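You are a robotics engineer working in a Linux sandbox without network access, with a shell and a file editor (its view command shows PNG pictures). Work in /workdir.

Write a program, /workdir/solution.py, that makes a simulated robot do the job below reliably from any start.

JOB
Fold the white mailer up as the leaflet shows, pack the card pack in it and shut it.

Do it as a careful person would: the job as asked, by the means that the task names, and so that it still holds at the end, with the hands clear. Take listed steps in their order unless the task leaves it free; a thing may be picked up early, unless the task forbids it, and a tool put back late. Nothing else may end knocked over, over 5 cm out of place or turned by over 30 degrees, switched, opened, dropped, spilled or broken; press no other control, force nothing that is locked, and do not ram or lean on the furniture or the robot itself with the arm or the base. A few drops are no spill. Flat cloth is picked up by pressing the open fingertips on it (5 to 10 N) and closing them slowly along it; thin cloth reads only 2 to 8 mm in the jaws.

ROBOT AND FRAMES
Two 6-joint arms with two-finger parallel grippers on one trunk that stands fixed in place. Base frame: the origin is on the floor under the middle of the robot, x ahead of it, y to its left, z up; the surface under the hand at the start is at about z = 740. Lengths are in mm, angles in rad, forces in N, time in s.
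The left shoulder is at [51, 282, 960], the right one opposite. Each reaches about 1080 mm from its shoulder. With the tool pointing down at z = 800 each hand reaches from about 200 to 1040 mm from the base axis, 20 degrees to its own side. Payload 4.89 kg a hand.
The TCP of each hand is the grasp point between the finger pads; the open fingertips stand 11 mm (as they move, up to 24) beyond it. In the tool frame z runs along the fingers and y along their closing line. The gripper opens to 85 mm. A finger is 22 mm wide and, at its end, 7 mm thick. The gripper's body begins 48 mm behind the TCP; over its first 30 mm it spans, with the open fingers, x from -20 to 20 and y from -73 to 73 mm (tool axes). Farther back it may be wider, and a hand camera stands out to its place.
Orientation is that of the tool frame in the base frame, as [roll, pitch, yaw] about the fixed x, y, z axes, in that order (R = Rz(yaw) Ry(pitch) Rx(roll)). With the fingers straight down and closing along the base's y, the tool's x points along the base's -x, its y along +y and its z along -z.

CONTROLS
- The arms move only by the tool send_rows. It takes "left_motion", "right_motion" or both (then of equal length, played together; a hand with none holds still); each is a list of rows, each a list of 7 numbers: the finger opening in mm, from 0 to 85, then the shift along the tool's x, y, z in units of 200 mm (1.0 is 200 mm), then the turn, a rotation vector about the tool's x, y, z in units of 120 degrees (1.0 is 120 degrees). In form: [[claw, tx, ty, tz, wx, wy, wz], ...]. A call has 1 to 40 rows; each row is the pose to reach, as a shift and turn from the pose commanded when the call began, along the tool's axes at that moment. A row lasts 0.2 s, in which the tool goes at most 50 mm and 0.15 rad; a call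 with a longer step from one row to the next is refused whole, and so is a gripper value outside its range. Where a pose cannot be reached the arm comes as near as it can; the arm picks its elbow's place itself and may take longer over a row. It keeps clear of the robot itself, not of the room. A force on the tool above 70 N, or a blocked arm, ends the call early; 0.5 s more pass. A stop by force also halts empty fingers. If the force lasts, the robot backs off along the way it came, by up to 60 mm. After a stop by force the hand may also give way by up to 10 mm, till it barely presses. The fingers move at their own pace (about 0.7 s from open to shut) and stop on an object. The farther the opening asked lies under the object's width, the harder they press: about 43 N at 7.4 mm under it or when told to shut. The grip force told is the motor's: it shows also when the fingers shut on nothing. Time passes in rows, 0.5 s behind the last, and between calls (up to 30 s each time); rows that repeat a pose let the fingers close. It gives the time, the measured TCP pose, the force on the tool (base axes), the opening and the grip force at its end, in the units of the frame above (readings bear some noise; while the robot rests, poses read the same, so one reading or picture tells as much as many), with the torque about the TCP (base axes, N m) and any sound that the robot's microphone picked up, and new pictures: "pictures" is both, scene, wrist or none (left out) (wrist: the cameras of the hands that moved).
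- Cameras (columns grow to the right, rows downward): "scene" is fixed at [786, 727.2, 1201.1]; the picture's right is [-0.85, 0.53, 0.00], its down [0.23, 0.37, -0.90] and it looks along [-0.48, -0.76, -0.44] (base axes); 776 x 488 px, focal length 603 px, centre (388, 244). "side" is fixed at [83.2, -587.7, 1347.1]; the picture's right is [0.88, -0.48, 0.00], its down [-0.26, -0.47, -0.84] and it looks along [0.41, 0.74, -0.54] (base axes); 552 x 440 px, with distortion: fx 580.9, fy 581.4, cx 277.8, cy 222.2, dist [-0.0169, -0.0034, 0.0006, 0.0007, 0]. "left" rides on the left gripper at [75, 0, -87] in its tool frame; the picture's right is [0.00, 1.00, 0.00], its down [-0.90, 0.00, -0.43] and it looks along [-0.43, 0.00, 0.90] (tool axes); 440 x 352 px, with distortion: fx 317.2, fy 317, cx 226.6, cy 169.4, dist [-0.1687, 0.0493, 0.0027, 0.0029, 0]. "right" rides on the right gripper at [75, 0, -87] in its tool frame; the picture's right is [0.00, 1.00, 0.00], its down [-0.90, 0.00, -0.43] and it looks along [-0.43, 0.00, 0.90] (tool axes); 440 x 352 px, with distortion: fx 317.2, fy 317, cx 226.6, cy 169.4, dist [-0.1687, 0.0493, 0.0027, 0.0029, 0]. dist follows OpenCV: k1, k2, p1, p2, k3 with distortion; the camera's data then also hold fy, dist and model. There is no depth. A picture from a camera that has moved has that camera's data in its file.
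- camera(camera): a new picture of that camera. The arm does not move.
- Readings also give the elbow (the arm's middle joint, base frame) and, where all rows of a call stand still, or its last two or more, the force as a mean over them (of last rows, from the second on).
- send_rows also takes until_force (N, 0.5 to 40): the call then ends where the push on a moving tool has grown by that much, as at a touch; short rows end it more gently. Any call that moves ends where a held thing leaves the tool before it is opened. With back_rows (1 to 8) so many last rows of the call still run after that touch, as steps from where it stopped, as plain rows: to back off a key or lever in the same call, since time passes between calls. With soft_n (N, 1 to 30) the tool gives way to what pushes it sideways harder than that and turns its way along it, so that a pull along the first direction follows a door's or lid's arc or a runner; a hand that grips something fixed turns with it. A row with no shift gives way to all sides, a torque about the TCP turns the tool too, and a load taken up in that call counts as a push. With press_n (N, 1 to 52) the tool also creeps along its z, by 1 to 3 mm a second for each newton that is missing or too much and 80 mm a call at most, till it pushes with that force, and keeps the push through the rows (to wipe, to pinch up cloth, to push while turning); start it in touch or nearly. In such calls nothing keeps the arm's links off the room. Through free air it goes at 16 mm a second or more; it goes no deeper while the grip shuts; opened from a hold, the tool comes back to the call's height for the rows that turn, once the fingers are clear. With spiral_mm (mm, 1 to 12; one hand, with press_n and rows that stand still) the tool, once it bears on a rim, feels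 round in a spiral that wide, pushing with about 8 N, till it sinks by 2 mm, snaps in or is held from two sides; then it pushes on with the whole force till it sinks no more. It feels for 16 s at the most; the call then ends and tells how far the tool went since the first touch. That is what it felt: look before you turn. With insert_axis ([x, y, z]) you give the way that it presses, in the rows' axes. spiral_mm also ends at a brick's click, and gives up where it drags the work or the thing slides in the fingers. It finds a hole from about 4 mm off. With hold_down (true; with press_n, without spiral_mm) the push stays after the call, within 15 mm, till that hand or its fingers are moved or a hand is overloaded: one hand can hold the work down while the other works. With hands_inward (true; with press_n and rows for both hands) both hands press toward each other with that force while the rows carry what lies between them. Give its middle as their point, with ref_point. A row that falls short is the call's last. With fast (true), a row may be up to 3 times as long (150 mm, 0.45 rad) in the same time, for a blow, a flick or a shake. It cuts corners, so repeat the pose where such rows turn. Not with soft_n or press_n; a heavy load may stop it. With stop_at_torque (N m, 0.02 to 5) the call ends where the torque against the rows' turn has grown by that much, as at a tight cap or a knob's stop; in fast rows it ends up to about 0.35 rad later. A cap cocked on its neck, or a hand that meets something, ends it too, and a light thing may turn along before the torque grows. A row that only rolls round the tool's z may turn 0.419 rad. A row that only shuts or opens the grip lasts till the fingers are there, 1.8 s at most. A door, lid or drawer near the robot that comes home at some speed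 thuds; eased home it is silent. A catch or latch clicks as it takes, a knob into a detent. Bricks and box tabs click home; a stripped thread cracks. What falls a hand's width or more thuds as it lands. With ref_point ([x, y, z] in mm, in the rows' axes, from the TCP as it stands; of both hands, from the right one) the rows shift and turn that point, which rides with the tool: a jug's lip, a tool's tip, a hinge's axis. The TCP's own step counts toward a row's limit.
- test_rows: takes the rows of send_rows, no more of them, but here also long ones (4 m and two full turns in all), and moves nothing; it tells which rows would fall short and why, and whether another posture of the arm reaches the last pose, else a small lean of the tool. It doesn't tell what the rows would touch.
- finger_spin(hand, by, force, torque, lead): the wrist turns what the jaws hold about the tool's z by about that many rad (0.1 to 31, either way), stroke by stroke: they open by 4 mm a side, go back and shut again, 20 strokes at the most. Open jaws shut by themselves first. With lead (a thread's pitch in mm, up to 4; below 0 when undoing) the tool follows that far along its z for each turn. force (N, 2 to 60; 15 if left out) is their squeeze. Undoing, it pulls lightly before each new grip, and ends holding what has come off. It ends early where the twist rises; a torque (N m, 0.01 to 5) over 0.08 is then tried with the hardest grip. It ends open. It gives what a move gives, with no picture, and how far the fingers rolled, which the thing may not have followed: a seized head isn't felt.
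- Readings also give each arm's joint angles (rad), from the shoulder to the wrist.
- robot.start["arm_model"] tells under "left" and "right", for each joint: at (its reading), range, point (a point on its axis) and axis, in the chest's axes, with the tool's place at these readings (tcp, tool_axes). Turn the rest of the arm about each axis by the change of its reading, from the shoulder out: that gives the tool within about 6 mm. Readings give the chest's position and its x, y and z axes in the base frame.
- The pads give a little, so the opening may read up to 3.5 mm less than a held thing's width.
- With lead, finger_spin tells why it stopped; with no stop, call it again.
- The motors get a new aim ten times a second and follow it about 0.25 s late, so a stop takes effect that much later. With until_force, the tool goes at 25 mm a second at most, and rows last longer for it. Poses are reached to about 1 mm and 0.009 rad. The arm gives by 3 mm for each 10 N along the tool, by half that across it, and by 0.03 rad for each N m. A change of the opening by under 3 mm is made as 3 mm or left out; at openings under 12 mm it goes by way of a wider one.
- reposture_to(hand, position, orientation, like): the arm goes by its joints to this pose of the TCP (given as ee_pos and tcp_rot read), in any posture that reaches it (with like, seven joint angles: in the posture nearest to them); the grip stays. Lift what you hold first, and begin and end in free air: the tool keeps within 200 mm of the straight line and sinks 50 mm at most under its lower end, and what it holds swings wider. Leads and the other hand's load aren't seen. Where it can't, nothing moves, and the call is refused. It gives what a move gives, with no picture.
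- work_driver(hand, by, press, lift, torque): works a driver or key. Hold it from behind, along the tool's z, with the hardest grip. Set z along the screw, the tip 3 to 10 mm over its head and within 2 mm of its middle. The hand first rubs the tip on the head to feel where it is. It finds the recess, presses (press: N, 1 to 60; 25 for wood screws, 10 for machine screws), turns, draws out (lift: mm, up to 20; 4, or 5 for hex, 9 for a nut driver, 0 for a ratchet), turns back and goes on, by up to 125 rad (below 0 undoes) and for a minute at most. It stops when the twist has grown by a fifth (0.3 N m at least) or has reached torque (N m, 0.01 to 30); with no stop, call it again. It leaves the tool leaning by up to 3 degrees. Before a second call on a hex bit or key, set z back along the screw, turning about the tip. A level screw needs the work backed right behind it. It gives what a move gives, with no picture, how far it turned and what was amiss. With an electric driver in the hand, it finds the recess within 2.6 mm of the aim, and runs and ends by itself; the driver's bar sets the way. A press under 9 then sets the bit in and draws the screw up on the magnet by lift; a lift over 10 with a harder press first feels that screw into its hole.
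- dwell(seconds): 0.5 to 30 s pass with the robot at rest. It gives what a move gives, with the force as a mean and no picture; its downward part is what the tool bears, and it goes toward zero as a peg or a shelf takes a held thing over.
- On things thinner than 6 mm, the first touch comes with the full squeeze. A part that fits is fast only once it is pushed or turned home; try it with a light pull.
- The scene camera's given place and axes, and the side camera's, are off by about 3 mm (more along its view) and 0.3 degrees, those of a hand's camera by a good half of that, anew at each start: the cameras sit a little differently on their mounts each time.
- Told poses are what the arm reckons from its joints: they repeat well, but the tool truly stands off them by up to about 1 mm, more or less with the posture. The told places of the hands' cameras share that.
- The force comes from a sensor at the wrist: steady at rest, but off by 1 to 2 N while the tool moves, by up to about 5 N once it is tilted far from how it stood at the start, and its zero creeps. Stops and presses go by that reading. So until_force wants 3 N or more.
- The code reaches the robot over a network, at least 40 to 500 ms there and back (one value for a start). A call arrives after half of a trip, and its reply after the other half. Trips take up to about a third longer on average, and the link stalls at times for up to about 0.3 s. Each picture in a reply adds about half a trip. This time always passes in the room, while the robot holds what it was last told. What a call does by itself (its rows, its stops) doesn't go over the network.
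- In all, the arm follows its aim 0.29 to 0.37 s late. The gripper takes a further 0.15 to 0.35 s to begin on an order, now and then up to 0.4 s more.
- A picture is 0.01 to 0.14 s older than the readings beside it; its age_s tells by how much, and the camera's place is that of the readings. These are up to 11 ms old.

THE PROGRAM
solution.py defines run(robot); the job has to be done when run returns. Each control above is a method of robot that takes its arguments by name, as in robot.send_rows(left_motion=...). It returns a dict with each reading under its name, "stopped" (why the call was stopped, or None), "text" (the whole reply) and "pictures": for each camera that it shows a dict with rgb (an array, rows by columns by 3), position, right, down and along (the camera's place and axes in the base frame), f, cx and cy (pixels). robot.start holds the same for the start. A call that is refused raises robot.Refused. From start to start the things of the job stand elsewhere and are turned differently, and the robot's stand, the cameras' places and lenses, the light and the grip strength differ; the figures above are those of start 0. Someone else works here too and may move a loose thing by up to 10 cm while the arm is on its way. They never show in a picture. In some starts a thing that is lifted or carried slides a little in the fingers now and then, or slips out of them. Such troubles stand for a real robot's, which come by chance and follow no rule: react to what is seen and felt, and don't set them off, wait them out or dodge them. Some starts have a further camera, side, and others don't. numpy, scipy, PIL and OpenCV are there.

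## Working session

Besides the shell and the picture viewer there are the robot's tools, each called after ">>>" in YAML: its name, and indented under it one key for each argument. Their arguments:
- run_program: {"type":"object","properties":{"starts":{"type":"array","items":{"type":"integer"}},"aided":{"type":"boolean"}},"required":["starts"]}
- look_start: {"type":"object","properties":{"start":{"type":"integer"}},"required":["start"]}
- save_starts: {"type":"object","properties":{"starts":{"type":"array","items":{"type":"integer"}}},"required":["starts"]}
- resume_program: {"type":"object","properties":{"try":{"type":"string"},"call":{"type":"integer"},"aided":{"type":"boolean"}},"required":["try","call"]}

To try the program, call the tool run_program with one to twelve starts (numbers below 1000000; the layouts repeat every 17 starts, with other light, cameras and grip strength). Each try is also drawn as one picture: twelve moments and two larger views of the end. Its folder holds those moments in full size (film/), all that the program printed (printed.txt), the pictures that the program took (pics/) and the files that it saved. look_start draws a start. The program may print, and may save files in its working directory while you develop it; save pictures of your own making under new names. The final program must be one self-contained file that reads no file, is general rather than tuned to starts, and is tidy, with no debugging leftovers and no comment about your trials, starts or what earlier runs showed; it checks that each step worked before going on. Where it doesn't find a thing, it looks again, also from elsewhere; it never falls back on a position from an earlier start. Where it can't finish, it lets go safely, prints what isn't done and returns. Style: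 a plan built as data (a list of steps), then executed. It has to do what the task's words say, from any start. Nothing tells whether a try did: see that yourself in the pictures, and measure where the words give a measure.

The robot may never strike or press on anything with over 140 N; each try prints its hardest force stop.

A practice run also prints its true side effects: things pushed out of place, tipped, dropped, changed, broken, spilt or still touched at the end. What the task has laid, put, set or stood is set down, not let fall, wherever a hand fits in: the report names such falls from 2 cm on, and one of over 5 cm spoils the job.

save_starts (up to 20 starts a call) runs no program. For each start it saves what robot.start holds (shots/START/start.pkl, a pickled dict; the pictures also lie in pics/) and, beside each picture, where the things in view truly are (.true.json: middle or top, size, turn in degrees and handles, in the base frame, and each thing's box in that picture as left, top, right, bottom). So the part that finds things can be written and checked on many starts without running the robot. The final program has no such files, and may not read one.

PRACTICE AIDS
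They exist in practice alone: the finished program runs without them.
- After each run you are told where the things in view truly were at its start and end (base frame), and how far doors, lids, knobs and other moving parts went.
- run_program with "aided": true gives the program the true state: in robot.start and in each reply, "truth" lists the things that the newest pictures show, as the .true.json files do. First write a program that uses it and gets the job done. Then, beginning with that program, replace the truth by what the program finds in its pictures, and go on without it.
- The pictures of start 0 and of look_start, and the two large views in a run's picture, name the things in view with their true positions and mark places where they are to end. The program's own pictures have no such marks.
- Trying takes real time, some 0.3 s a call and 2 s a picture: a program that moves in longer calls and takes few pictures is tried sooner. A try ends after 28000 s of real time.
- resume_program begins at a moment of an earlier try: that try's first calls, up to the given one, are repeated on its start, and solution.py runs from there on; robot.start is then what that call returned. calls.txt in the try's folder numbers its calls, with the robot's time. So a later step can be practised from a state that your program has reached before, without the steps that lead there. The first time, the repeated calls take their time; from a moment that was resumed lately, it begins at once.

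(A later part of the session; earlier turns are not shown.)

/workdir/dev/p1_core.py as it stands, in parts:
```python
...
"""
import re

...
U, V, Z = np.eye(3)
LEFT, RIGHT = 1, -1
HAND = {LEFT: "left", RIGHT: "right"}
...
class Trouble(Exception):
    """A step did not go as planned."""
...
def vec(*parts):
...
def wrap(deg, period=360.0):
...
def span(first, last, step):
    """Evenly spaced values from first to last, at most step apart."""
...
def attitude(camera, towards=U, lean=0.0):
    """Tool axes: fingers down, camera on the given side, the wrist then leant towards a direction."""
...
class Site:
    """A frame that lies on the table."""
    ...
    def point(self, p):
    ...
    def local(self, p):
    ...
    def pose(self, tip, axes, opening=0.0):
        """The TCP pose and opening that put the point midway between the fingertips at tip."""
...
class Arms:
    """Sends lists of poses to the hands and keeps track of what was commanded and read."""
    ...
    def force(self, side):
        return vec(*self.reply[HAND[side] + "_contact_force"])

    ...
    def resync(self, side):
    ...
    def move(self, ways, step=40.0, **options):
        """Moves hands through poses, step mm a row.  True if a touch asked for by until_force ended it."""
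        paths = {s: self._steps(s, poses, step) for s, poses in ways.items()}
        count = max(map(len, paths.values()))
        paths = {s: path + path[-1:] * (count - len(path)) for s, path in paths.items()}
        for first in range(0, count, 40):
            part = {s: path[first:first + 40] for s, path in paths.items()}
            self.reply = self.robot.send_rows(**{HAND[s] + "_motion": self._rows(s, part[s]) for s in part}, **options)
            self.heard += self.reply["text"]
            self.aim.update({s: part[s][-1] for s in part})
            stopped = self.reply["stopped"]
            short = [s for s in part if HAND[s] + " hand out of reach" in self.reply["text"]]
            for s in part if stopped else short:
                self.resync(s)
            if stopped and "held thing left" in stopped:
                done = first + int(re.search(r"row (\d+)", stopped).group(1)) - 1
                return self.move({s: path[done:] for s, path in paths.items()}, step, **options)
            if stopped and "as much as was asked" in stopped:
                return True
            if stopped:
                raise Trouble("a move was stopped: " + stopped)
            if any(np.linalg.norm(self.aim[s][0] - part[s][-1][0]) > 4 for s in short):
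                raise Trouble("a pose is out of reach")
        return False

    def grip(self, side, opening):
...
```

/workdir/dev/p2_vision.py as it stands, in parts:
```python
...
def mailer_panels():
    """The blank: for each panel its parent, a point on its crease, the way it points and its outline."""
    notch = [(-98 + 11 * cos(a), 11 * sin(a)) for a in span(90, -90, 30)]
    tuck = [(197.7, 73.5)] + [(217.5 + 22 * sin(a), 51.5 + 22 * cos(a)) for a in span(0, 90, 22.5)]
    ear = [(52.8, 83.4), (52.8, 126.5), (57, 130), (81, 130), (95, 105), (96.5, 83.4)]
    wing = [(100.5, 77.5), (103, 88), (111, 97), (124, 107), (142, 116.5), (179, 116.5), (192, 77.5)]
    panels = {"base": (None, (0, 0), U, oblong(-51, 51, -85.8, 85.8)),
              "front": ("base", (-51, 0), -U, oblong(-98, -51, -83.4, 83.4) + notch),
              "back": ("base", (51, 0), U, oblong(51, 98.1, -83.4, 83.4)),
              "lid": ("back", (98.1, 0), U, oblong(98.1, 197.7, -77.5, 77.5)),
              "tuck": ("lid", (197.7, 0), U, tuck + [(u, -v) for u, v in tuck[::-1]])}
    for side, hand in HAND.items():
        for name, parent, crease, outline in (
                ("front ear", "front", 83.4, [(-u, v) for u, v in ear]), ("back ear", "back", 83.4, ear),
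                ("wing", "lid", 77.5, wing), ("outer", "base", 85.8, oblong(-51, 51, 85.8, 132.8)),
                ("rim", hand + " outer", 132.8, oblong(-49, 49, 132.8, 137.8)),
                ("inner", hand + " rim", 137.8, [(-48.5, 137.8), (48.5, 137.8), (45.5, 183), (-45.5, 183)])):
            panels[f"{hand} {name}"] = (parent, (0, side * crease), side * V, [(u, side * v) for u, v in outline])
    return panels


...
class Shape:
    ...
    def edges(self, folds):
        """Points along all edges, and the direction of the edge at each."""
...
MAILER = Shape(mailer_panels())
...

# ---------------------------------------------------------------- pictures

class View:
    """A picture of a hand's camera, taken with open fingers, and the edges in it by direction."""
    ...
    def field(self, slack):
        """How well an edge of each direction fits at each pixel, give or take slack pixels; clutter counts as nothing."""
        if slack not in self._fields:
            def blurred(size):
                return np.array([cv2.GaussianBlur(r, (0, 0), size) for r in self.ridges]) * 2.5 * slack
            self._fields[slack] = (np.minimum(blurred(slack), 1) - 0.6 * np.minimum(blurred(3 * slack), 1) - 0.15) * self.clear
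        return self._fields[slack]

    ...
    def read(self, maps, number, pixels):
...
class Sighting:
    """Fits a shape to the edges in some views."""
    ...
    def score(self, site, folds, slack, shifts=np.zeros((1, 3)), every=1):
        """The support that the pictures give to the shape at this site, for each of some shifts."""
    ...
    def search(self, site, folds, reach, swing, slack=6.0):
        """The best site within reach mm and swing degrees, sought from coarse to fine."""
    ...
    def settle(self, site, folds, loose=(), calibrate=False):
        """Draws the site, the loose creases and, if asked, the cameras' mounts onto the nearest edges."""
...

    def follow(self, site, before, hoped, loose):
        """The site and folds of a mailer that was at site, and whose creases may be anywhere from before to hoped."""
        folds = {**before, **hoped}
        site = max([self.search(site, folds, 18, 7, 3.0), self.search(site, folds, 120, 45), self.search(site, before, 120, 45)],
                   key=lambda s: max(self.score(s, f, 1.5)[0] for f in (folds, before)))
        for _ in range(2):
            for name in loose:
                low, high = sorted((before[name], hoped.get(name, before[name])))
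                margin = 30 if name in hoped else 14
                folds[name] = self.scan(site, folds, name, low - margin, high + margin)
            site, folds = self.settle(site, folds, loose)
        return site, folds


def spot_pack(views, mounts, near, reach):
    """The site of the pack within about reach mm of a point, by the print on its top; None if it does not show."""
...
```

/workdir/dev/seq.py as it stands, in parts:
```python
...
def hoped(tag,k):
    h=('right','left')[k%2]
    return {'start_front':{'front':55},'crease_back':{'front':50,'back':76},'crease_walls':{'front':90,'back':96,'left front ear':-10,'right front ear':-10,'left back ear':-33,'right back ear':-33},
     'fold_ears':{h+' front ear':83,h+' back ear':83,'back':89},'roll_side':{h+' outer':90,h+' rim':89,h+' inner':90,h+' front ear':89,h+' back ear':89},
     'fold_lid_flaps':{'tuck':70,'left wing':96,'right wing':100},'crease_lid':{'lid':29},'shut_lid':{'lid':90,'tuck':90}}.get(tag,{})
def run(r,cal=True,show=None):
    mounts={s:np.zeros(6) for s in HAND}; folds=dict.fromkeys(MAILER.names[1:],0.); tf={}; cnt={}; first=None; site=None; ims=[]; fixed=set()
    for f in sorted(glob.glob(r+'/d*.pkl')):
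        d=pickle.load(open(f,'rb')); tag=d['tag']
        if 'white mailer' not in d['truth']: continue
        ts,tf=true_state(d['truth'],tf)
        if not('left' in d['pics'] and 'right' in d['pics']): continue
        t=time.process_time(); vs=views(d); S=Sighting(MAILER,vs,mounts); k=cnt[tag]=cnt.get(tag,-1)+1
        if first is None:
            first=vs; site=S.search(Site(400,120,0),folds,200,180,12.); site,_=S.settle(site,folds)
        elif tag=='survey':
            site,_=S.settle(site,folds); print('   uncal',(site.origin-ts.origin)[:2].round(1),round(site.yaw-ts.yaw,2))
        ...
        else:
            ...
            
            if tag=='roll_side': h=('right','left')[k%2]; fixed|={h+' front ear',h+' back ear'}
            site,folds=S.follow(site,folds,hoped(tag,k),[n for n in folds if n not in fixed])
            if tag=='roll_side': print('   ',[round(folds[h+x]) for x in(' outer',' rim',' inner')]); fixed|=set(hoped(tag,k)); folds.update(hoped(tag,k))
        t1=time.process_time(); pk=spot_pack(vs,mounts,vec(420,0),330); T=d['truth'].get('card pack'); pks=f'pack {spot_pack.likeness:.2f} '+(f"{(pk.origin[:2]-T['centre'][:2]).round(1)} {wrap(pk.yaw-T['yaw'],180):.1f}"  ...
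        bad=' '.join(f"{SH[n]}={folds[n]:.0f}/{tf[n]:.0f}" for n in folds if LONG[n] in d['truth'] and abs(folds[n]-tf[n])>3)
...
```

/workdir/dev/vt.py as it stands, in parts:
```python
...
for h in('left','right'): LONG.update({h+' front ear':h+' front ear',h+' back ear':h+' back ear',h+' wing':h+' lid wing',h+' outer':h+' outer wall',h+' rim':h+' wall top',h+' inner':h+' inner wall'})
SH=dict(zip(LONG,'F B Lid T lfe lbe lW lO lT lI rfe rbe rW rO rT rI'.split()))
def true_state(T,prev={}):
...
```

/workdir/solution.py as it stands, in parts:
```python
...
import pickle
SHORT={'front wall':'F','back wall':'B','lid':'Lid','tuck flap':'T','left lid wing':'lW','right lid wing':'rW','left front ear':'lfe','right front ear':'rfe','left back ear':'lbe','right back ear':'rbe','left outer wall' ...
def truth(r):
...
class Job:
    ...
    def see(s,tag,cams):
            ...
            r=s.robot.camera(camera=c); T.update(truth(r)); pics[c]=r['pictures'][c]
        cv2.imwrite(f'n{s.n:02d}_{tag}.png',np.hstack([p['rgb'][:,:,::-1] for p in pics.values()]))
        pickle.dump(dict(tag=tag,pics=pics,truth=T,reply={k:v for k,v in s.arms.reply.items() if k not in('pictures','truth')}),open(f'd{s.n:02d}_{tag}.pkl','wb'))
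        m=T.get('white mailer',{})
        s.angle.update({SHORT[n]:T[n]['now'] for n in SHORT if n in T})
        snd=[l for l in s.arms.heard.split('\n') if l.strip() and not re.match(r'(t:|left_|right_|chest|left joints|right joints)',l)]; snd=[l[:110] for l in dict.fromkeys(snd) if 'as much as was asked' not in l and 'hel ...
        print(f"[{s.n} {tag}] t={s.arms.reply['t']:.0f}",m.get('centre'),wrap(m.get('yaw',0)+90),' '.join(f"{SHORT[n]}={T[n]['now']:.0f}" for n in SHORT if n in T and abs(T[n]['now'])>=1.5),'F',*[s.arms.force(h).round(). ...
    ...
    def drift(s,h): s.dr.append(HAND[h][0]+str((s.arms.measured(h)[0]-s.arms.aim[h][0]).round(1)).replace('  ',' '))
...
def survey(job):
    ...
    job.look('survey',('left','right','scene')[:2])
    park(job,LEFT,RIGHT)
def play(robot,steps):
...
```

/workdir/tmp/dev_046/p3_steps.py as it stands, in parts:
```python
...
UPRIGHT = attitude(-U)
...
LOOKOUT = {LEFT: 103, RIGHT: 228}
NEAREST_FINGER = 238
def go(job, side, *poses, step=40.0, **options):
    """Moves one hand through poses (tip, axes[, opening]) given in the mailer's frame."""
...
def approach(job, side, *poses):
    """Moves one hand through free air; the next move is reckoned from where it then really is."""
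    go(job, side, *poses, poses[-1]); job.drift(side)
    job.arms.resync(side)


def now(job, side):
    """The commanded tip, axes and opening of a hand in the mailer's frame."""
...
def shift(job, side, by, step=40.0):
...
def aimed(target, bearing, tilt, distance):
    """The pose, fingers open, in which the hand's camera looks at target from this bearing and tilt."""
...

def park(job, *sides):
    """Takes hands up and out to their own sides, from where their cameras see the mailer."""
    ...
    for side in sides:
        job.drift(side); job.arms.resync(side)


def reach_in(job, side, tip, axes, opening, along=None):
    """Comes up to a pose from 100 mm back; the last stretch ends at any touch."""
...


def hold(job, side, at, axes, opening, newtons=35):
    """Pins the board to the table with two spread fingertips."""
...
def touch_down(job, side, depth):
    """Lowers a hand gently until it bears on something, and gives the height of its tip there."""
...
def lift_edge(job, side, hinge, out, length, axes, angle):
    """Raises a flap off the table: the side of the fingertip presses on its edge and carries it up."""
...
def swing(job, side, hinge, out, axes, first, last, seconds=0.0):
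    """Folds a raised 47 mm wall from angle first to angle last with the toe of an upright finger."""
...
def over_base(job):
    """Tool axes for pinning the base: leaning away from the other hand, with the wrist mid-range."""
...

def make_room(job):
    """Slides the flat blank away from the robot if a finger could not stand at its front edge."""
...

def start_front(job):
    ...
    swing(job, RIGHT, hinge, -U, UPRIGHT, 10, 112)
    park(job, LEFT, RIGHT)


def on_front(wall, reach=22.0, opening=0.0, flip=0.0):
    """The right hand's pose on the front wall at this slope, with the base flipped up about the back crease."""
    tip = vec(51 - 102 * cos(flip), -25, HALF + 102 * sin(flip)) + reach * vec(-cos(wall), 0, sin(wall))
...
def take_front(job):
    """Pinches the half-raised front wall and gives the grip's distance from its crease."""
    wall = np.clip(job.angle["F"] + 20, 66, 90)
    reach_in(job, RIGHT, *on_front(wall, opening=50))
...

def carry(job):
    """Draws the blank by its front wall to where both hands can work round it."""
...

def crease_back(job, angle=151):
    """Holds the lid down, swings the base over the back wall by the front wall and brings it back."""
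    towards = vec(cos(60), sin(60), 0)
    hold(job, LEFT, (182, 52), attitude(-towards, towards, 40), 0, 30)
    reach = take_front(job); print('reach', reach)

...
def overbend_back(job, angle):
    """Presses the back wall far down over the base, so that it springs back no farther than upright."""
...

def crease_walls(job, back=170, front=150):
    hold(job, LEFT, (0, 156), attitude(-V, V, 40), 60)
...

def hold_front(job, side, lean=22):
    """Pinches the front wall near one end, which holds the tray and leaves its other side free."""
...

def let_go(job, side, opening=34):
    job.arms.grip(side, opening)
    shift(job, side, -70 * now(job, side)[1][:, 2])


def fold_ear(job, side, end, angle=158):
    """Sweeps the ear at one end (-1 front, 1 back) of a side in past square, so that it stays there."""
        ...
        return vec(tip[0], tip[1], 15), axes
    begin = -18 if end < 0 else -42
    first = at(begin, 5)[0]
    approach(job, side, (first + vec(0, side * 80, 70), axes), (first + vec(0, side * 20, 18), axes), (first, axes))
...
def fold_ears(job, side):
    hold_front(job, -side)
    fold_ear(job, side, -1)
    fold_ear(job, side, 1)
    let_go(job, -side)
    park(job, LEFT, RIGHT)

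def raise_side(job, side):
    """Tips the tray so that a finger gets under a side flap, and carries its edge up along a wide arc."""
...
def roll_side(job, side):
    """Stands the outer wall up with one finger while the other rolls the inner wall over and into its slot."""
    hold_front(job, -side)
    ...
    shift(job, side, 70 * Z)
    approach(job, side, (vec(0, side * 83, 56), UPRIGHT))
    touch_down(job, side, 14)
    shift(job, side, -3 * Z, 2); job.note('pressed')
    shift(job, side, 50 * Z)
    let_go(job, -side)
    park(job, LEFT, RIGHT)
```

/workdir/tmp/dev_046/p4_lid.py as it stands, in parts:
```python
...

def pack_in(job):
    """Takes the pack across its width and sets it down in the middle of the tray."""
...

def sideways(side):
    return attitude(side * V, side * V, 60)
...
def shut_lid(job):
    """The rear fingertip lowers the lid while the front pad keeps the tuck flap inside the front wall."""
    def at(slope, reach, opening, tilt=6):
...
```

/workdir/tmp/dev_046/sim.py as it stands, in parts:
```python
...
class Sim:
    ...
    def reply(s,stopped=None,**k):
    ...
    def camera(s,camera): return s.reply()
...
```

```bash
cd /workdir; python3 - <<'E'
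s=open('dev/p2_vision.py').read()
s=s.replace('''            self._fields[slack] = (np.minimum(blurred(slack), 1) - 0.6 * np.minimum(blurred(3 * slack), 1) - 0.15) * self.clear
''','''            fit = np.minimum(blurred(slack), 1) - 0.6 * np.minimum(blurred(3 * slack), 1)
            self._fields[slack] = (np.maximum(fit, 0) - 0.15) * self.clear
''')
open('dev/p2_vision.py','w').write(s)

s=open('dev/p3_steps.py').read()
s=s.replace("go(job, side, *poses, poses[-1]); job.drift(side)","go(job, side, *poses, poses[-1])").replace("job.drift(side); job.arms.resync(side)","job.arms.resync(side)")
old=s[s.index("def park(job"):s.index("def reach_in(")]
s=s.replace(old,'''def park(job, *sides, swerve=0):
    """Takes hands up and out to their own sides, from where their cameras see the mailer."""
    ways = {}
    for side in sides:
        tip, axes, opening = now(job, side)
        lookout = aimed(vec(15, 0, 40), LOOKOUT[side] + swerve - job.site.yaw, 40, 380)
        way = [(vec(tip[0], tip[1], max(tip[2], 130)), axes, opening), lookout, lookout, lookout]
        ways[side] = [job.site.pose(*pose) for pose in way]
    job.arms.move(ways)
    for side in sides:
        job.arms.resync(side)


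def let_go(job, side, opening=34):
    job.arms.grip(side, opening)
    shift(job, side, -70 * now(job, side)[1][:, 2])


def retreat(job):
    """Lets go of whatever the hands are at, draws them back the way their fingers point and parks them."""
    for side in (RIGHT, LEFT):
        job.arms.resync(side)
        tip, _, opening = now(job, side)
        if tip[2] < 150:
            width = job.arms.width(side)
            let_go(job, side, min(width + 14, 85) if width > opening + 0.7 else opening)
    park(job, LEFT, RIGHT)


''')
s=s.replace('''def let_go(job, side, opening=34):
    job.arms.grip(side, opening)
    shift(job, side, -70 * now(job, side)[1][:, 2])


def fold_ear''','def fold_ear')
old=s[s.index("def make_room(job"):s.index("def on_front(")]
s=s.replace(old,'''def lack_of_room(job):
    return NEAREST_FINGER - job.site.point(vec(-112, -35, 0))[0]


def has_room(job):
    return lack_of_room(job) <= 0


def make_room(job):
    """Slides the flat blank away from the robot, so that a finger can stand at its front edge."""
    reach_in(job, LEFT, vec(10, 20, 14), over_base(job), 50, -Z)
    touch_down(job, LEFT, 16)
    job.confirm(RIGHT)
    shift(job, LEFT, -2 * Z); job.note('pressed')
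    shift(job, LEFT, (1.2 * lack_of_room(job) + 8) * job.site.axes[0], 5); job.note('slid')
    shift(job, LEFT, 20 * Z)


def start_front(job):
    hold(job, LEFT, (18, 45), over_base(job), 50)
    hinge = vec(-51, -35, 0)
    if job.folds["front"] < 8:
        lift_edge(job, RIGHT, hinge, -U, 47, attitude(-V), 40)
    swing(job, RIGHT, hinge, -U, UPRIGHT, 10, 112)


''')
s=s.replace('job.angle["F"]','job.folds["front"]').replace("; print('reach', reach)","")
old=s[s.index("def carry(job"):s.index("def crease_back(")]
s=s.replace(old,'''def is_placed(job):
    """Whether the mailer lies where both hands can work round it."""
    return np.linalg.norm(job.work_site().origin - job.site.origin) < 12 and abs(job.site.yaw) < 5


def carry(job):
    """Draws the mailer to the work site by its front wall."""
    first, last = job.site, job.work_site()
    take_front(job)
    tip, axes, _ = now(job, RIGHT)
    way = [Site(*(first.origin + k * (last.origin - first.origin))[:2], first.yaw * (1 - k)) for k in span(0, 1, 0.05)]
    place, *rest = job.arms.aim[LEFT]
    job.arms.move({RIGHT: [site.pose(tip + 1.5 * Z, axes) for site in way],
                   LEFT: [(place + site.origin - first.origin, *rest) for site in way]}, 12)
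    job.site = last
    let_go(job, RIGHT, 50)


''')
old=s[s.index("def crease_walls("):s.index("def hold_front(")]
s=s.replace(old,'''def crease_walls(job):
    hold(job, LEFT, (0, 156), attitude(-V, V, 40), 60)
    if job.folds["back"] < 86:
        overbend_back(job, 170)
    swing(job, RIGHT, vec(-51, 25, 0), -U, UPRIGHT, 20, 150 + 5 * job.attempt, 12)


''')
s=s.replace("def fold_ear(job, side, end, angle=158):","def fold_ear(job, side, end, begin, angle):").replace("    begin = -18 if end < 0 else -42\n","")
s=s.replace('''    fold_ear(job, side, -1)
    fold_ear(job, side, 1)
''','''    for end, name in ((-1, "front"), (1, "back")):
        fold = job.folds[f"{HAND[side]} {name} ear"]
        if fold < 72:
            fold_ear(job, side, end, fold - 8, 158 + 3 * job.attempt)
''')
s=s.replace("    hold_front(job, -side)\n    raise_side(job, side)\n",'    hold_front(job, -side)\n    if job.folds[HAND[side] + " outer"] < 25:\n        raise_side(job, side)\n    job.arms.heard = ""\n')
s=s.replace('''    approach(job, side, (vec(0, side * 83, 56), UPRIGHT))
    touch_down(job, side, 14)
    shift(job, side, -3 * Z, 2); job.note('pressed')
    shift(job, side, 50 * Z)
''','''    for u in (0, 15, -15):
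        approach(job, side, (vec(u, side * 83, 58), UPRIGHT))
        touch_down(job, side, 16)
        shift(job, side, -3 * Z, 2); job.note('pressed')
        shift(job, side, 14 * Z)
        if "click" in job.arms.heard:
            job.latch(side)
            break
    shift(job, side, 40 * Z)
''')
s=s.replace("    park(job, LEFT, RIGHT)\n\n\n# ---","@@@").replace("            let_go(job, side, min(width + 14, 85) if width > opening + 0.7 else opening)\n    park(job, LEFT, RIGHT)\n","            let_go(job, side, min(width + 14, 85) if width > opening + 0.7 else opening)\n    park(job, LEFT,RIGHT)\n").replace("    park(job, LEFT, RIGHT)\n","").replace("LEFT,RIGHT","LEFT, RIGHT")
assert "@@@" not in s
open('dev/p3_steps.py','w').write(s)

s=open('dev/p4_lid.py').read()
s=s.replace("    park(job, LEFT, RIGHT)\n","")
old=s[s.index("def pack_in("):s.index("def sideways(")]
s=s.replace(old,'''def take_pack(job):
    """Hovers over the pack until the camera shows it right below, then takes it across its width."""
    for _ in range(4):
        centre = job.site.local(job.pack.origin)
        along = job.site.axes.T @ job.pack.axes[:, 0]
        axes = attitude(along if along @ (1, 0.3, 0) < 0 else -along)
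        approach(job, RIGHT, (centre + 120 * Z, axes, 85), (centre + 75 * Z, axes, 85))
        before = job.pack
        if not job.see_pack(job.views(RIGHT), before.origin, 120):
            raise Trouble("the pack is not under the hand")
        if np.linalg.norm(job.pack.origin - before.origin) < 5 and abs(wrap(job.pack.yaw - before.yaw, 180)) < 4:
            break
    centre = job.site.local(job.pack.origin)
    go(job, RIGHT, (centre + 45 * Z, axes, 85))
    if job.arms.move({RIGHT: [(*job.site.pose(centre + 9 * Z, axes, 56)[:2], 85)]}, 5, until_force=6):
        raise Trouble("a finger came down on the pack")
    job.arms.grip(RIGHT, 46); job.note('gripped')
    return centre, axes


def pack_in(job):
    """Brings the pack low over the table, lifts it over the side wall and sets it down in the tray."""
    hold_front(job, LEFT, 28)
    centre, axes = take_pack(job)
    ready = attitude(-V)
    legs = [(10, [(centre + 22 * Z, axes)]),
            (25, [(centre + 22 * Z, ready), (vec(-30, -160, 22), ready)]),
            (25, [(vec(-30, -160, 68), ready), (vec(-30, -8, 68), ready)]),
            (8, [(vec(0, -8, 68), ready), (vec(0, -8, 27), ready)])]
    for step, poses in legs:
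        if not 50 < job.arms.width(RIGHT) < 60:
            raise Trouble("the pack is not between the fingers")
        go(job, RIGHT, *[(*pose, 46) for pose in poses], step=step)
    touch_down(job, RIGHT, 23)
    job.arms.grip(RIGHT, 64); job.note('released')
    go(job, RIGHT, (vec(0, -8, 62), ready, 64), (vec(-40, -8, 75), ready, 64), step=10)
    let_go(job, LEFT, 14)


def is_packed(job):
    u, v, _ = job.site.local(job.pack.origin)
    return abs(u) < 30 and abs(v) < 45


''')
open('dev/p4_lid.py','w').write(s)
E
cat > dev/p5_plan.py <<'E'


# ---------------------------------------------------------------- looking

STATIONS = [((410, 180), (410, -140)), ((360, 330), (360, 20)), ((460, 40), (400, -290))]
WELL_SEEN = 0.6


class Job:
    """What is known of the mailer and the pack, kept up to date from the hands' cameras."""

    def __init__(self, robot):
        self.robot, self.arms = robot, Arms(robot)
        self.mounts = {side: np.zeros(6) for side in HAND}
        self.site = self.pack = self.free_depth = None
        self.folds = dict.fromkeys(MAILER.names[1:], 0.0)
        self.creased, self.latched = {"lid"}, set()
        self.attempt = 0

    def views(self, *sides):
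        return [View(self.robot.camera(camera=HAND[side])["pictures"][HAND[side]], side) for side in sides]

    def overlook(self, station):
        """Pictures from straight above two places on the table."""
        table = Site(0, 0, 0)
        self.arms.move({side: [table.pose(*aimed(vec(*at, 0), 180, 0, 440))] * 4 for side, at in zip(HAND, station)})
        return self.views(*HAND)

    def see_pack(self, views, near, reach):
        found = spot_pack(views, self.mounts, near, reach)
        self.pack = found or self.pack
        return found is not None

    def seek_pack(self):
        if not any(self.see_pack(self.overlook(station), vec(420, 0), 400) for station in STATIONS):
            raise Trouble("the card pack is nowhere to be seen")
        park(self, LEFT, RIGHT)

    def survey(self):
        """Finds the flat blank and the pack; the blank also shows how the cameras sit on their mounts."""
        for station in STATIONS:
            above = self.overlook(station)
            self.see_pack(above, vec(420, 0), 400)
            sighting = Sighting(MAILER, above, self.mounts)
            site = sighting.settle(sighting.search(Site(400, 120, 0), self.folds, 260, 180, 12.0), self.folds)[0]
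            if sighting.share(site, self.folds) > 0.5:
                break
        else:
            raise Trouble("the blank is nowhere to be seen")
        self.site = site
        self.free_depth = site.point(MAILER.edges(self.folds)[0])[:, 0].max()
        park(self, LEFT, RIGHT)
        aside = self.look()
        if np.linalg.norm(self.site.origin - site.origin) < 6:
            self.site = Sighting(MAILER, above + aside, self.mounts).settle(self.site, self.folds, calibrate=True)[0]
        if not self.pack:
            self.seek_pack()

    def look(self, hoped={}):
        """Finds the mailer and its folds anew; where that fails or it has moved far, looks again."""
        self.creased |= set(hoped)
        loose = [name for name in self.folds if name in self.creased - self.latched]
        for swerve in (0, -20, 20, None):
            views = self.views(*HAND)
            sighting = Sighting(MAILER, views, self.mounts)
            site, folds = sighting.follow(self.site, self.folds, hoped, loose)
            seen = sighting.share(site, folds) > WELL_SEEN
            moved = np.linalg.norm(site.origin - self.site.origin) > 30
            self.site = site if seen else self.site
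            if seen and not moved:
                self.folds = folds
                self.see_pack(views, vec(420, 0), 400)
                return views
            if swerve is not None:
                park(self, LEFT, RIGHT, swerve=swerve)
        raise Trouble("the mailer cannot be made out")

    def confirm(self, side):
        """Makes sure with the free hand's camera that the mailer was not moved while the other hand came."""
        sighting = Sighting(MAILER, self.views(side), self.mounts)
        here, elsewhere = (sighting.score(sighting.search(self.site, self.folds, *wide), self.folds, 1.5)[0]
                           for wide in ((2, 1, 1.5), (110, 30, 6.0)))
        self.note(f'confirm {here:.0f} {elsewhere:.0f}')
        if elsewhere > 1.4 * max(here, 0) + 8:
            raise Trouble("the mailer has been moved")

    def latch(self, side):
        """Takes note that a double wall has clicked home, after which its panels are square."""
        names = [f"{HAND[side]} {part}" for part in ("front ear", "back ear", "rim", "inner")]
        self.folds.update(dict.fromkeys(names, 90.0))
        self.latched.update(names)

    def work_site(self):
        """Clear of the pack, in reach of both hands, and with a flat lid no farther out than the blank lay."""
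        x = 426 if self.folds["back"] > 45 else np.clip(self.free_depth - 242, 352, 426)
        corners = self.pack.point([(u, v, 0) for u in (46, -46) for v in (28, -28)])
        return Site(x, max(120, corners[:, 1].max() + 240), 0)


# ---------------------------------------------------------------- the plan

class Step(NamedTuple):
    """One step: the folds it usually leaves, the least that will do, and any other test of its success."""
    what: str
    act: Callable
    usual: dict = {}
    least: dict = {}
    test: Callable = lambda job: True
    needs: tuple = ()
    tries: int = 3

    def done(self, job):
        return all(job.folds[name] >= angle for name, angle in self.least.items()) and self.test(job)


def plan():
    room = Step("make room at the blank's front edge", make_room, test=has_room, tries=4)
    place = Step("draw the mailer to the work site", carry, test=is_placed)
    splayed = {f"{hand} {end} ear": angle for hand in HAND.values() for end, angle in (("front", -10), ("back", -33))}
    steps = [Step("start the front crease", start_front, {"front": 55}, {"front": 35}, needs=(room,)),
             Step("start the back crease", crease_back, {"front": 50, "back": 76}, {"back": 55}, needs=(place,)),
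             Step("stand the front and back walls up", crease_walls, {"front": 90, "back": 97, **splayed},
                  {"front": 85, "back": 86}, needs=(place,))]
    for side in (RIGHT, LEFT):
        ears = [f"{HAND[side]} {end} ear" for end in ("front", "back")]
        steps.append(Step(f"fold the {HAND[side]} ears in", partial(fold_ears, side=side),
                          {"back": 89, **dict.fromkeys(ears, 83)}, dict.fromkeys(ears, 66), needs=(place,)))
    for side in (RIGHT, LEFT):
        outer, inner = HAND[side] + " outer", HAND[side] + " inner"
        steps.append(Step(f"roll the {HAND[side]} wall over", partial(roll_side, side=side), {outer: 89}, {outer: 85},
                          lambda job, inner=inner: inner in job.latched, needs=(place,)))
    flaps = {"tuck": 70, "left wing": 96, "right wing": 100}
    return steps + [
        Step("put the card pack in", pack_in, test=is_packed),
        Step("fold the tuck flap and the wings", fold_lid_flaps, flaps, {"tuck": 58, "left wing": 86, "right wing": 86}),
        Step("crease the lid", crease_lid, {"lid": 29}, {"lid": 20}),
        Step("shut the lid", shut_lid, {"lid": 90, "tuck": 90}, {"lid": 86})]


def execute(job, step):
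    """Does a step, after those it needs, and looks at the result; tries again where that falls short."""
    for attempt in range(step.tries):
        if step.done(job):
            return
        for other in step.needs:
            execute(job, other)
        job.attempt = attempt
        try:
            step.act(job)
            park(job, LEFT, RIGHT)
        except Trouble as trouble:
            print(f"Could not {step.what} at once: {trouble}."); job.note('trouble')
            retreat(job)
        job.look(step.usual); job.note('== ' + step.what)
    if not step.done(job):
        raise Trouble(f"{step.tries} tries to {step.what} have failed")


def run(robot):
    job, steps = Job(robot), plan()
    try:
        job.survey()
        while steps:
            execute(job, steps[0])
            del steps[0]
        print("The mailer is folded, packed and shut.")
    except (Trouble, robot.Refused) as trouble:
        print(f"Stopped: {trouble}.  Not done: " + "; ".join(step.what for step in steps) + ".")
        if job.site:
            with suppress(Trouble, robot.Refused):
                retreat(job)
E
sed -i 's/^import re$/import re\nfrom contextlib import suppress\nfrom functools import partial\nfrom typing import Callable, NamedTuple/' dev/p1_core.py
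cat > dev/log.py <<'E'


import pickle
LONG={'front':'front wall','back':'back wall','lid':'lid','tuck':'tuck flap'}
for h in('left','right'): LONG.update({h+' front ear':h+' front ear',h+' back ear':h+' back ear',h+' wing':h+' lid wing',h+' outer':h+' outer wall',h+' rim':h+' wall top',h+' inner':h+' inner wall'})
SH=dict(zip(LONG,'F B Lid T lfe lbe lW lO lT lI rfe rbe rW rO rT rI'.split()))
def truth(r):
    t=r.get('truth',[]); t=t if isinstance(t,list) else t['things']
    return {x['name'].replace('white mailer ',''):x for x in t}
class Spy:
    def __init__(s,r): s.r=r; s.calls=0; s.T={}; s.pics={}; s.snd=[]; s.start=r.start; s.Refused=r.Refused; s.fmax=0
    def __getattr__(s,n):
        def f(**k):
            r=getattr(s.r,n)(**k); s.calls+=1
            if n=='camera': s.T.update(truth(r)); s.pics[k['camera']]=r['pictures'][k['camera']]
            else: s.fmax=max(s.fmax,*[np.linalg.norm(r[h+'_contact_force']) for h in HAND.values()]); s.snd+=[l[:120] for l in r['text'].split('\n') if l.strip() and not re.match(r'(t:|left_|right_|chest|left joints|right joints)',l) and 'as much as was asked' not in l]
            return r
        return f
_Job=Job; _share=Sighting.share
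def share(s,*a): share.last=_share(s,*a); return share.last
share.last=0; Sighting.share=share
PICS=False
class Job(_Job):
    def __init__(s,robot): _Job.__init__(s,Spy(robot)); s.n=0; s.dbg='side' if 'side' in robot.start['pictures'] else 'scene'; s.out=open('log.txt','w')
    def views(s,*sides):
        s.robot.T={}; s.robot.pics={}; v=_Job.views(s,*sides); s.dump('view'); return v
    def dump(s,tag):
        r=s.robot; s.n+=1; cv2.imwrite(f'n{s.n:02d}_{tag}.png',np.hstack([p['rgb'][:,:,::-1] for p in r.pics.values()]))
        st=dict(site=s.site and (*s.site.origin[:2],s.site.yaw),pack=s.pack and (*s.pack.origin[:2],s.pack.yaw),folds=dict(s.folds),mounts=dict(s.mounts),creased=set(s.creased),latched=set(s.latched),free=s.free_depth,call=r.calls)
        pickle.dump(dict(tag=tag,pics=r.pics,truth=r.T,state=st),open(f'd{s.n:02d}_{tag}.pkl','wb'))
    def survey(s): _Job.survey(s); s.note('== survey '+' '.join(str(m[:3].round(1)) for m in s.mounts.values()))
    def note(s,tag):
        r=s.robot; big=tag[0]=='='
        if not big and not tag.startswith('confirm'):
            r.T={}
            if PICS or tag=='trouble': r.pics={}; r.camera(camera=s.dbg); s.dump(tag)
        T=r.T; m=T.get('white mailer'); L=f"[{s.n} c{r.calls} t{s.arms.reply['t']:.0f}] {tag}"
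        if big: L+=f" @{s.site.origin[:2].round()} {s.site.yaw:.1f} sh{share.last:.2f} pk{getattr(spot_pack,'likeness',0):.2f}"
        if m: L+=f" err{(s.site.origin[:2]-m['centre'][:2]).round(1)} {wrap(s.site.yaw-m['yaw']-90):.0f}"
        if m and big and 'card pack' in T and s.pack: L+=f" perr{(s.pack.origin[:2]-T['card pack']['centre'][:2]).round()}"
        for n in s.folds:
            t=T.get(LONG[n],{}).get('now')
            if big and n in s.creased-s.latched: L+=f" {SH[n]}={s.folds[n]:.0f}"+(f"/{t:.0f}" if t is not None and abs(t-s.folds[n])>2 else '')
            elif t is not None and abs(t-s.folds[n])>4: L+=f" {SH[n]}/{t:.0f}"
        if not big: L+=' F'+''.join(str(s.arms.force(h).round().astype(int)) for h in HAND)+' w'+str([round(s.arms.width(h),1) for h in HAND])
        else: L+=f' fmax{r.fmax:.0f}'; r.fmax=0
        print(re.sub(' +',' ',L),*dict.fromkeys(r.snd),file=s.out,flush=True); r.snd=[]
def resume(robot,path_state,first):
    job=Job(robot); st=path_state; job.site=Site(*st['site']); job.pack=Site(*st['pack']); job.folds=st['folds']; job.mounts={k:np.array(v) for k,v in st['mounts'].items()}; job.creased=set(st['creased']); job.latched=set(st['latched']); job.free_depth=st['free']
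    steps=plan()
    job.look(steps[first-1].usual); job.note('== resumed')
    return job,steps[first:]
E
cat > dev/mk.sh <<'E'
#!/bin/bash
# usage: mk.sh < extra
cd /workdir; cat dev/p1_core.py dev/p2_vision.py dev/p3_steps.py dev/p4_lid.py dev/p5_plan.py dev/log.py - > solution.py; python3 -m py_compile solution.py
E
dev/mk.sh </dev/null; python3 -m pyflakes solution.py 2>&1 | head; grep -n "park(" dev/p3_steps.py dev/p4_lid.py; python3 dev/seq.py '045_start3' | cut -c1-150
```

```text
python3.13: No module named pyflakes
dev/p3_steps.py:41:def park(job, *sides, swerve=0):
dev/p3_steps.py:67:    park(job, LEFT, RIGHT)
/workdir/runs/045_start3
d01_survey           d=[-2.4  1.1]  0.00 share=0.89 1.7s pack 0.87 [-1.1  1. ] -0.0 0.6s 
   uncal [-1.6  1.3] 0.01
   mounts [-0.28  0.21  4.38 -0.03 -0.04  0.  ] [ 0.1  -1.35  3.62  0.05  0.02 -0.  ]
d02_survey           d=[-1.9  0.3] -0.07 share=0.99 0.7s pack 0.85 [-2.9  1.7] 0.0 0.6s 
d05_make_room        d=[-1.8  0.4] -0.16 share=0.99 2.9s pack 0.85 [-2.9  1.8] 0.0 0.6s 
d08_make_room        d=[-1.9  0.2] -0.21 share=0.98 2.9s pack 0.84 [-2.8  1.7] 0.0 0.6s 
d10_start_front      d=[-1.8  0.2]  0.15 share=0.97 3.4s pack 0.85 [-2.8  1.7] -0.1 0.6s lT=-3/-0 rT=-3/-0
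d11_carry            d=[-1.7  0.2] -0.01 share=0.95 3.1s pack 0.85 [-2.4  2.2] 0.3 0.6s lT=-4/-0 rT=-4/-0
d14_crease_back      d=[-1.6  0.3]  0.11 share=0.86 3.5s pack 0.84 [-2.5  2.2] 0.3 0.6s T=6/1 lT=-4/-0
d15_carry            d=[-2.2  0.3]  0.03 share=0.86 3.2s pack 0.85 [-2.7  2.3] -0.7 0.6s T=6/1 lT=-4/-0
d18_crease_walls     d=[-2.4  0.2] -0.25 share=0.85 3.9s pack 0.85 [-2.6  2.2] -0.6 0.6s lO=4/-0 lT=-7/-1 rO=3/0 rT=-6/0
d20_fold_ears        d=[-2.1  0.2] -0.15 share=0.84 4.0s pack 0.84 [-2.4  1.9] -0.3 0.6s lO=5/0 lT=-9/-1
d22_fold_ears        d=[-2.2  0.3] -0.13 share=0.86 3.9s pack 0.85 [-2.5  2.1] -0.4 0.7s lO=5/0 lT=-8/-1
    [89, 68, 92]
d27_roll_side        d=[-2.3  0.1] -0.06 share=0.83 3.7s pack 0.84 [-2.7  2. ] -0.7 0.6s lO=5/1 lT=-6/-0
    [91, 98, 51]
d32_roll_side        d=[-2.   0.7]  0.02 share=0.77 3.2s pack 0.85 [-2.6  2.2] -0.7 0.7s 
d36_pack_in          d=[-1.5  0.7] -0.06 share=0.81 2.1s pack 0.87 [-1.4 -0.1] -0.3 0.6s 
d41_fold_lid_flaps   d=[-2.   0.5] -0.19 share=0.82 3.0s pack 0.85 [-1.7  0.2] 0.5 0.6s 
d43_crease_lid       d=[-1.8  0.2]  0.15 share=0.83 2.3s pack 0.65 FalseTrue 0.6s lW=91/94
d46_shut_lid         d=[-2.3  0.2] -0.36 share=0.85 2.3s pack 0.50 FalseTrue 0.6s lW=91/94
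```

```bash
cd /workdir; python3 - <<'E'
s=open('dev/p2_vision.py').read()
s=s.replace('''    def follow(self, site, before, hoped, loose):
        """The site and folds of a mailer that was at site, and whose creases may be anywhere from before to hoped."""
        folds = {**before, **hoped}
        site = max([self.search(site, folds, 18, 7, 3.0), self.search(site, folds, 120, 45), self.search(site, before, 120, 45)],
                   key=lambda s: max(self.score(s, f, 1.5)[0] for f in (folds, before)))
        for _ in range(2):
            for name in loose:
                low, high = sorted((before[name], hoped.get(name, before[name])))
                margin = 30 if name in hoped else 14
''','''    def follow(self, site, likely, other, loose):
        """The site and folds of a mailer that was at site; its loose creases may be anywhere from likely to other."""
        site = max([self.search(site, likely, 18, 7, 3.0)] + [self.search(site, f, 120, 45) for f in (likely, other)],
                   key=lambda s: max(self.score(s, f, 1.5)[0] for f in (likely, other)))
        folds = dict(likely)
        for _ in range(2):
            for name in loose:
                low, high = sorted((likely[name], other[name]))
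                margin = 30 if high > low else 14
''')
open('dev/p2_vision.py','w').write(s)
s=open('dev/seq.py').read()
s=s.replace("S.follow(site,folds,hoped(tag,k),","S.follow(site,{**folds,**hoped(tag,k)},folds,")
open('dev/seq.py','w').write(s)
s=open('dev/p5_plan.py').read()
s=s.replace("def look(self, hoped={}):","def look(self, hoped={}, went_well=True):").replace("        for swerve in (0, -20, 20, None):","        guesses = ({**self.folds, **hoped}, self.folds)[::1 if went_well else -1]\n        for swerve in (0, -20, 20, None):").replace("sighting.follow(self.site, self.folds, hoped, loose)","sighting.follow(self.site, *guesses, loose)")
s=s.replace("        job.attempt = attempt\n","        job.attempt, went_well = attempt, True\n").replace("            retreat(job)\n        job.look(step.usual)","            went_well = False\n            retreat(job)\n        job.look(step.usual, went_well)")
open('dev/p5_plan.py','w').write(s)
E
dev/mk.sh </dev/null; python3 - <<'E'
import ast,builtins
src=open('/workdir/solution.py').read(); t=ast.parse(src)
defs={n.id for n in ast.walk(t) if isinstance(n,ast.Name) and isinstance(n.ctx,ast.Store)}|{n.name for n in ast.walk(t) if isinstance(n,(ast.FunctionDef,ast.ClassDef,ast.ExceptHandler))}|{n.arg for n in ast.walk(t) if isinstance(n,ast.arg)}|{(a.asname or a.name) for n in ast.walk(t) if isinstance(n,(ast.Import,ast.ImportFrom)) for a in n.names}|set(dir(builtins))
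print({n.id for n in ast.walk(t) if isinstance(n,ast.Name)}-defs)
exec(src); print([s.what for s in plan()])
E
```

```text
set()
['start the front crease', 'start the back crease', 'stand the front and back walls up', 'fold the right ears in', 'fold the left ears in', 'roll the right wall over', 'roll the left wall over', 'put the card pack in', 'fold the tuck flap and the wings', 'crease the lid', 'shut the lid']
```

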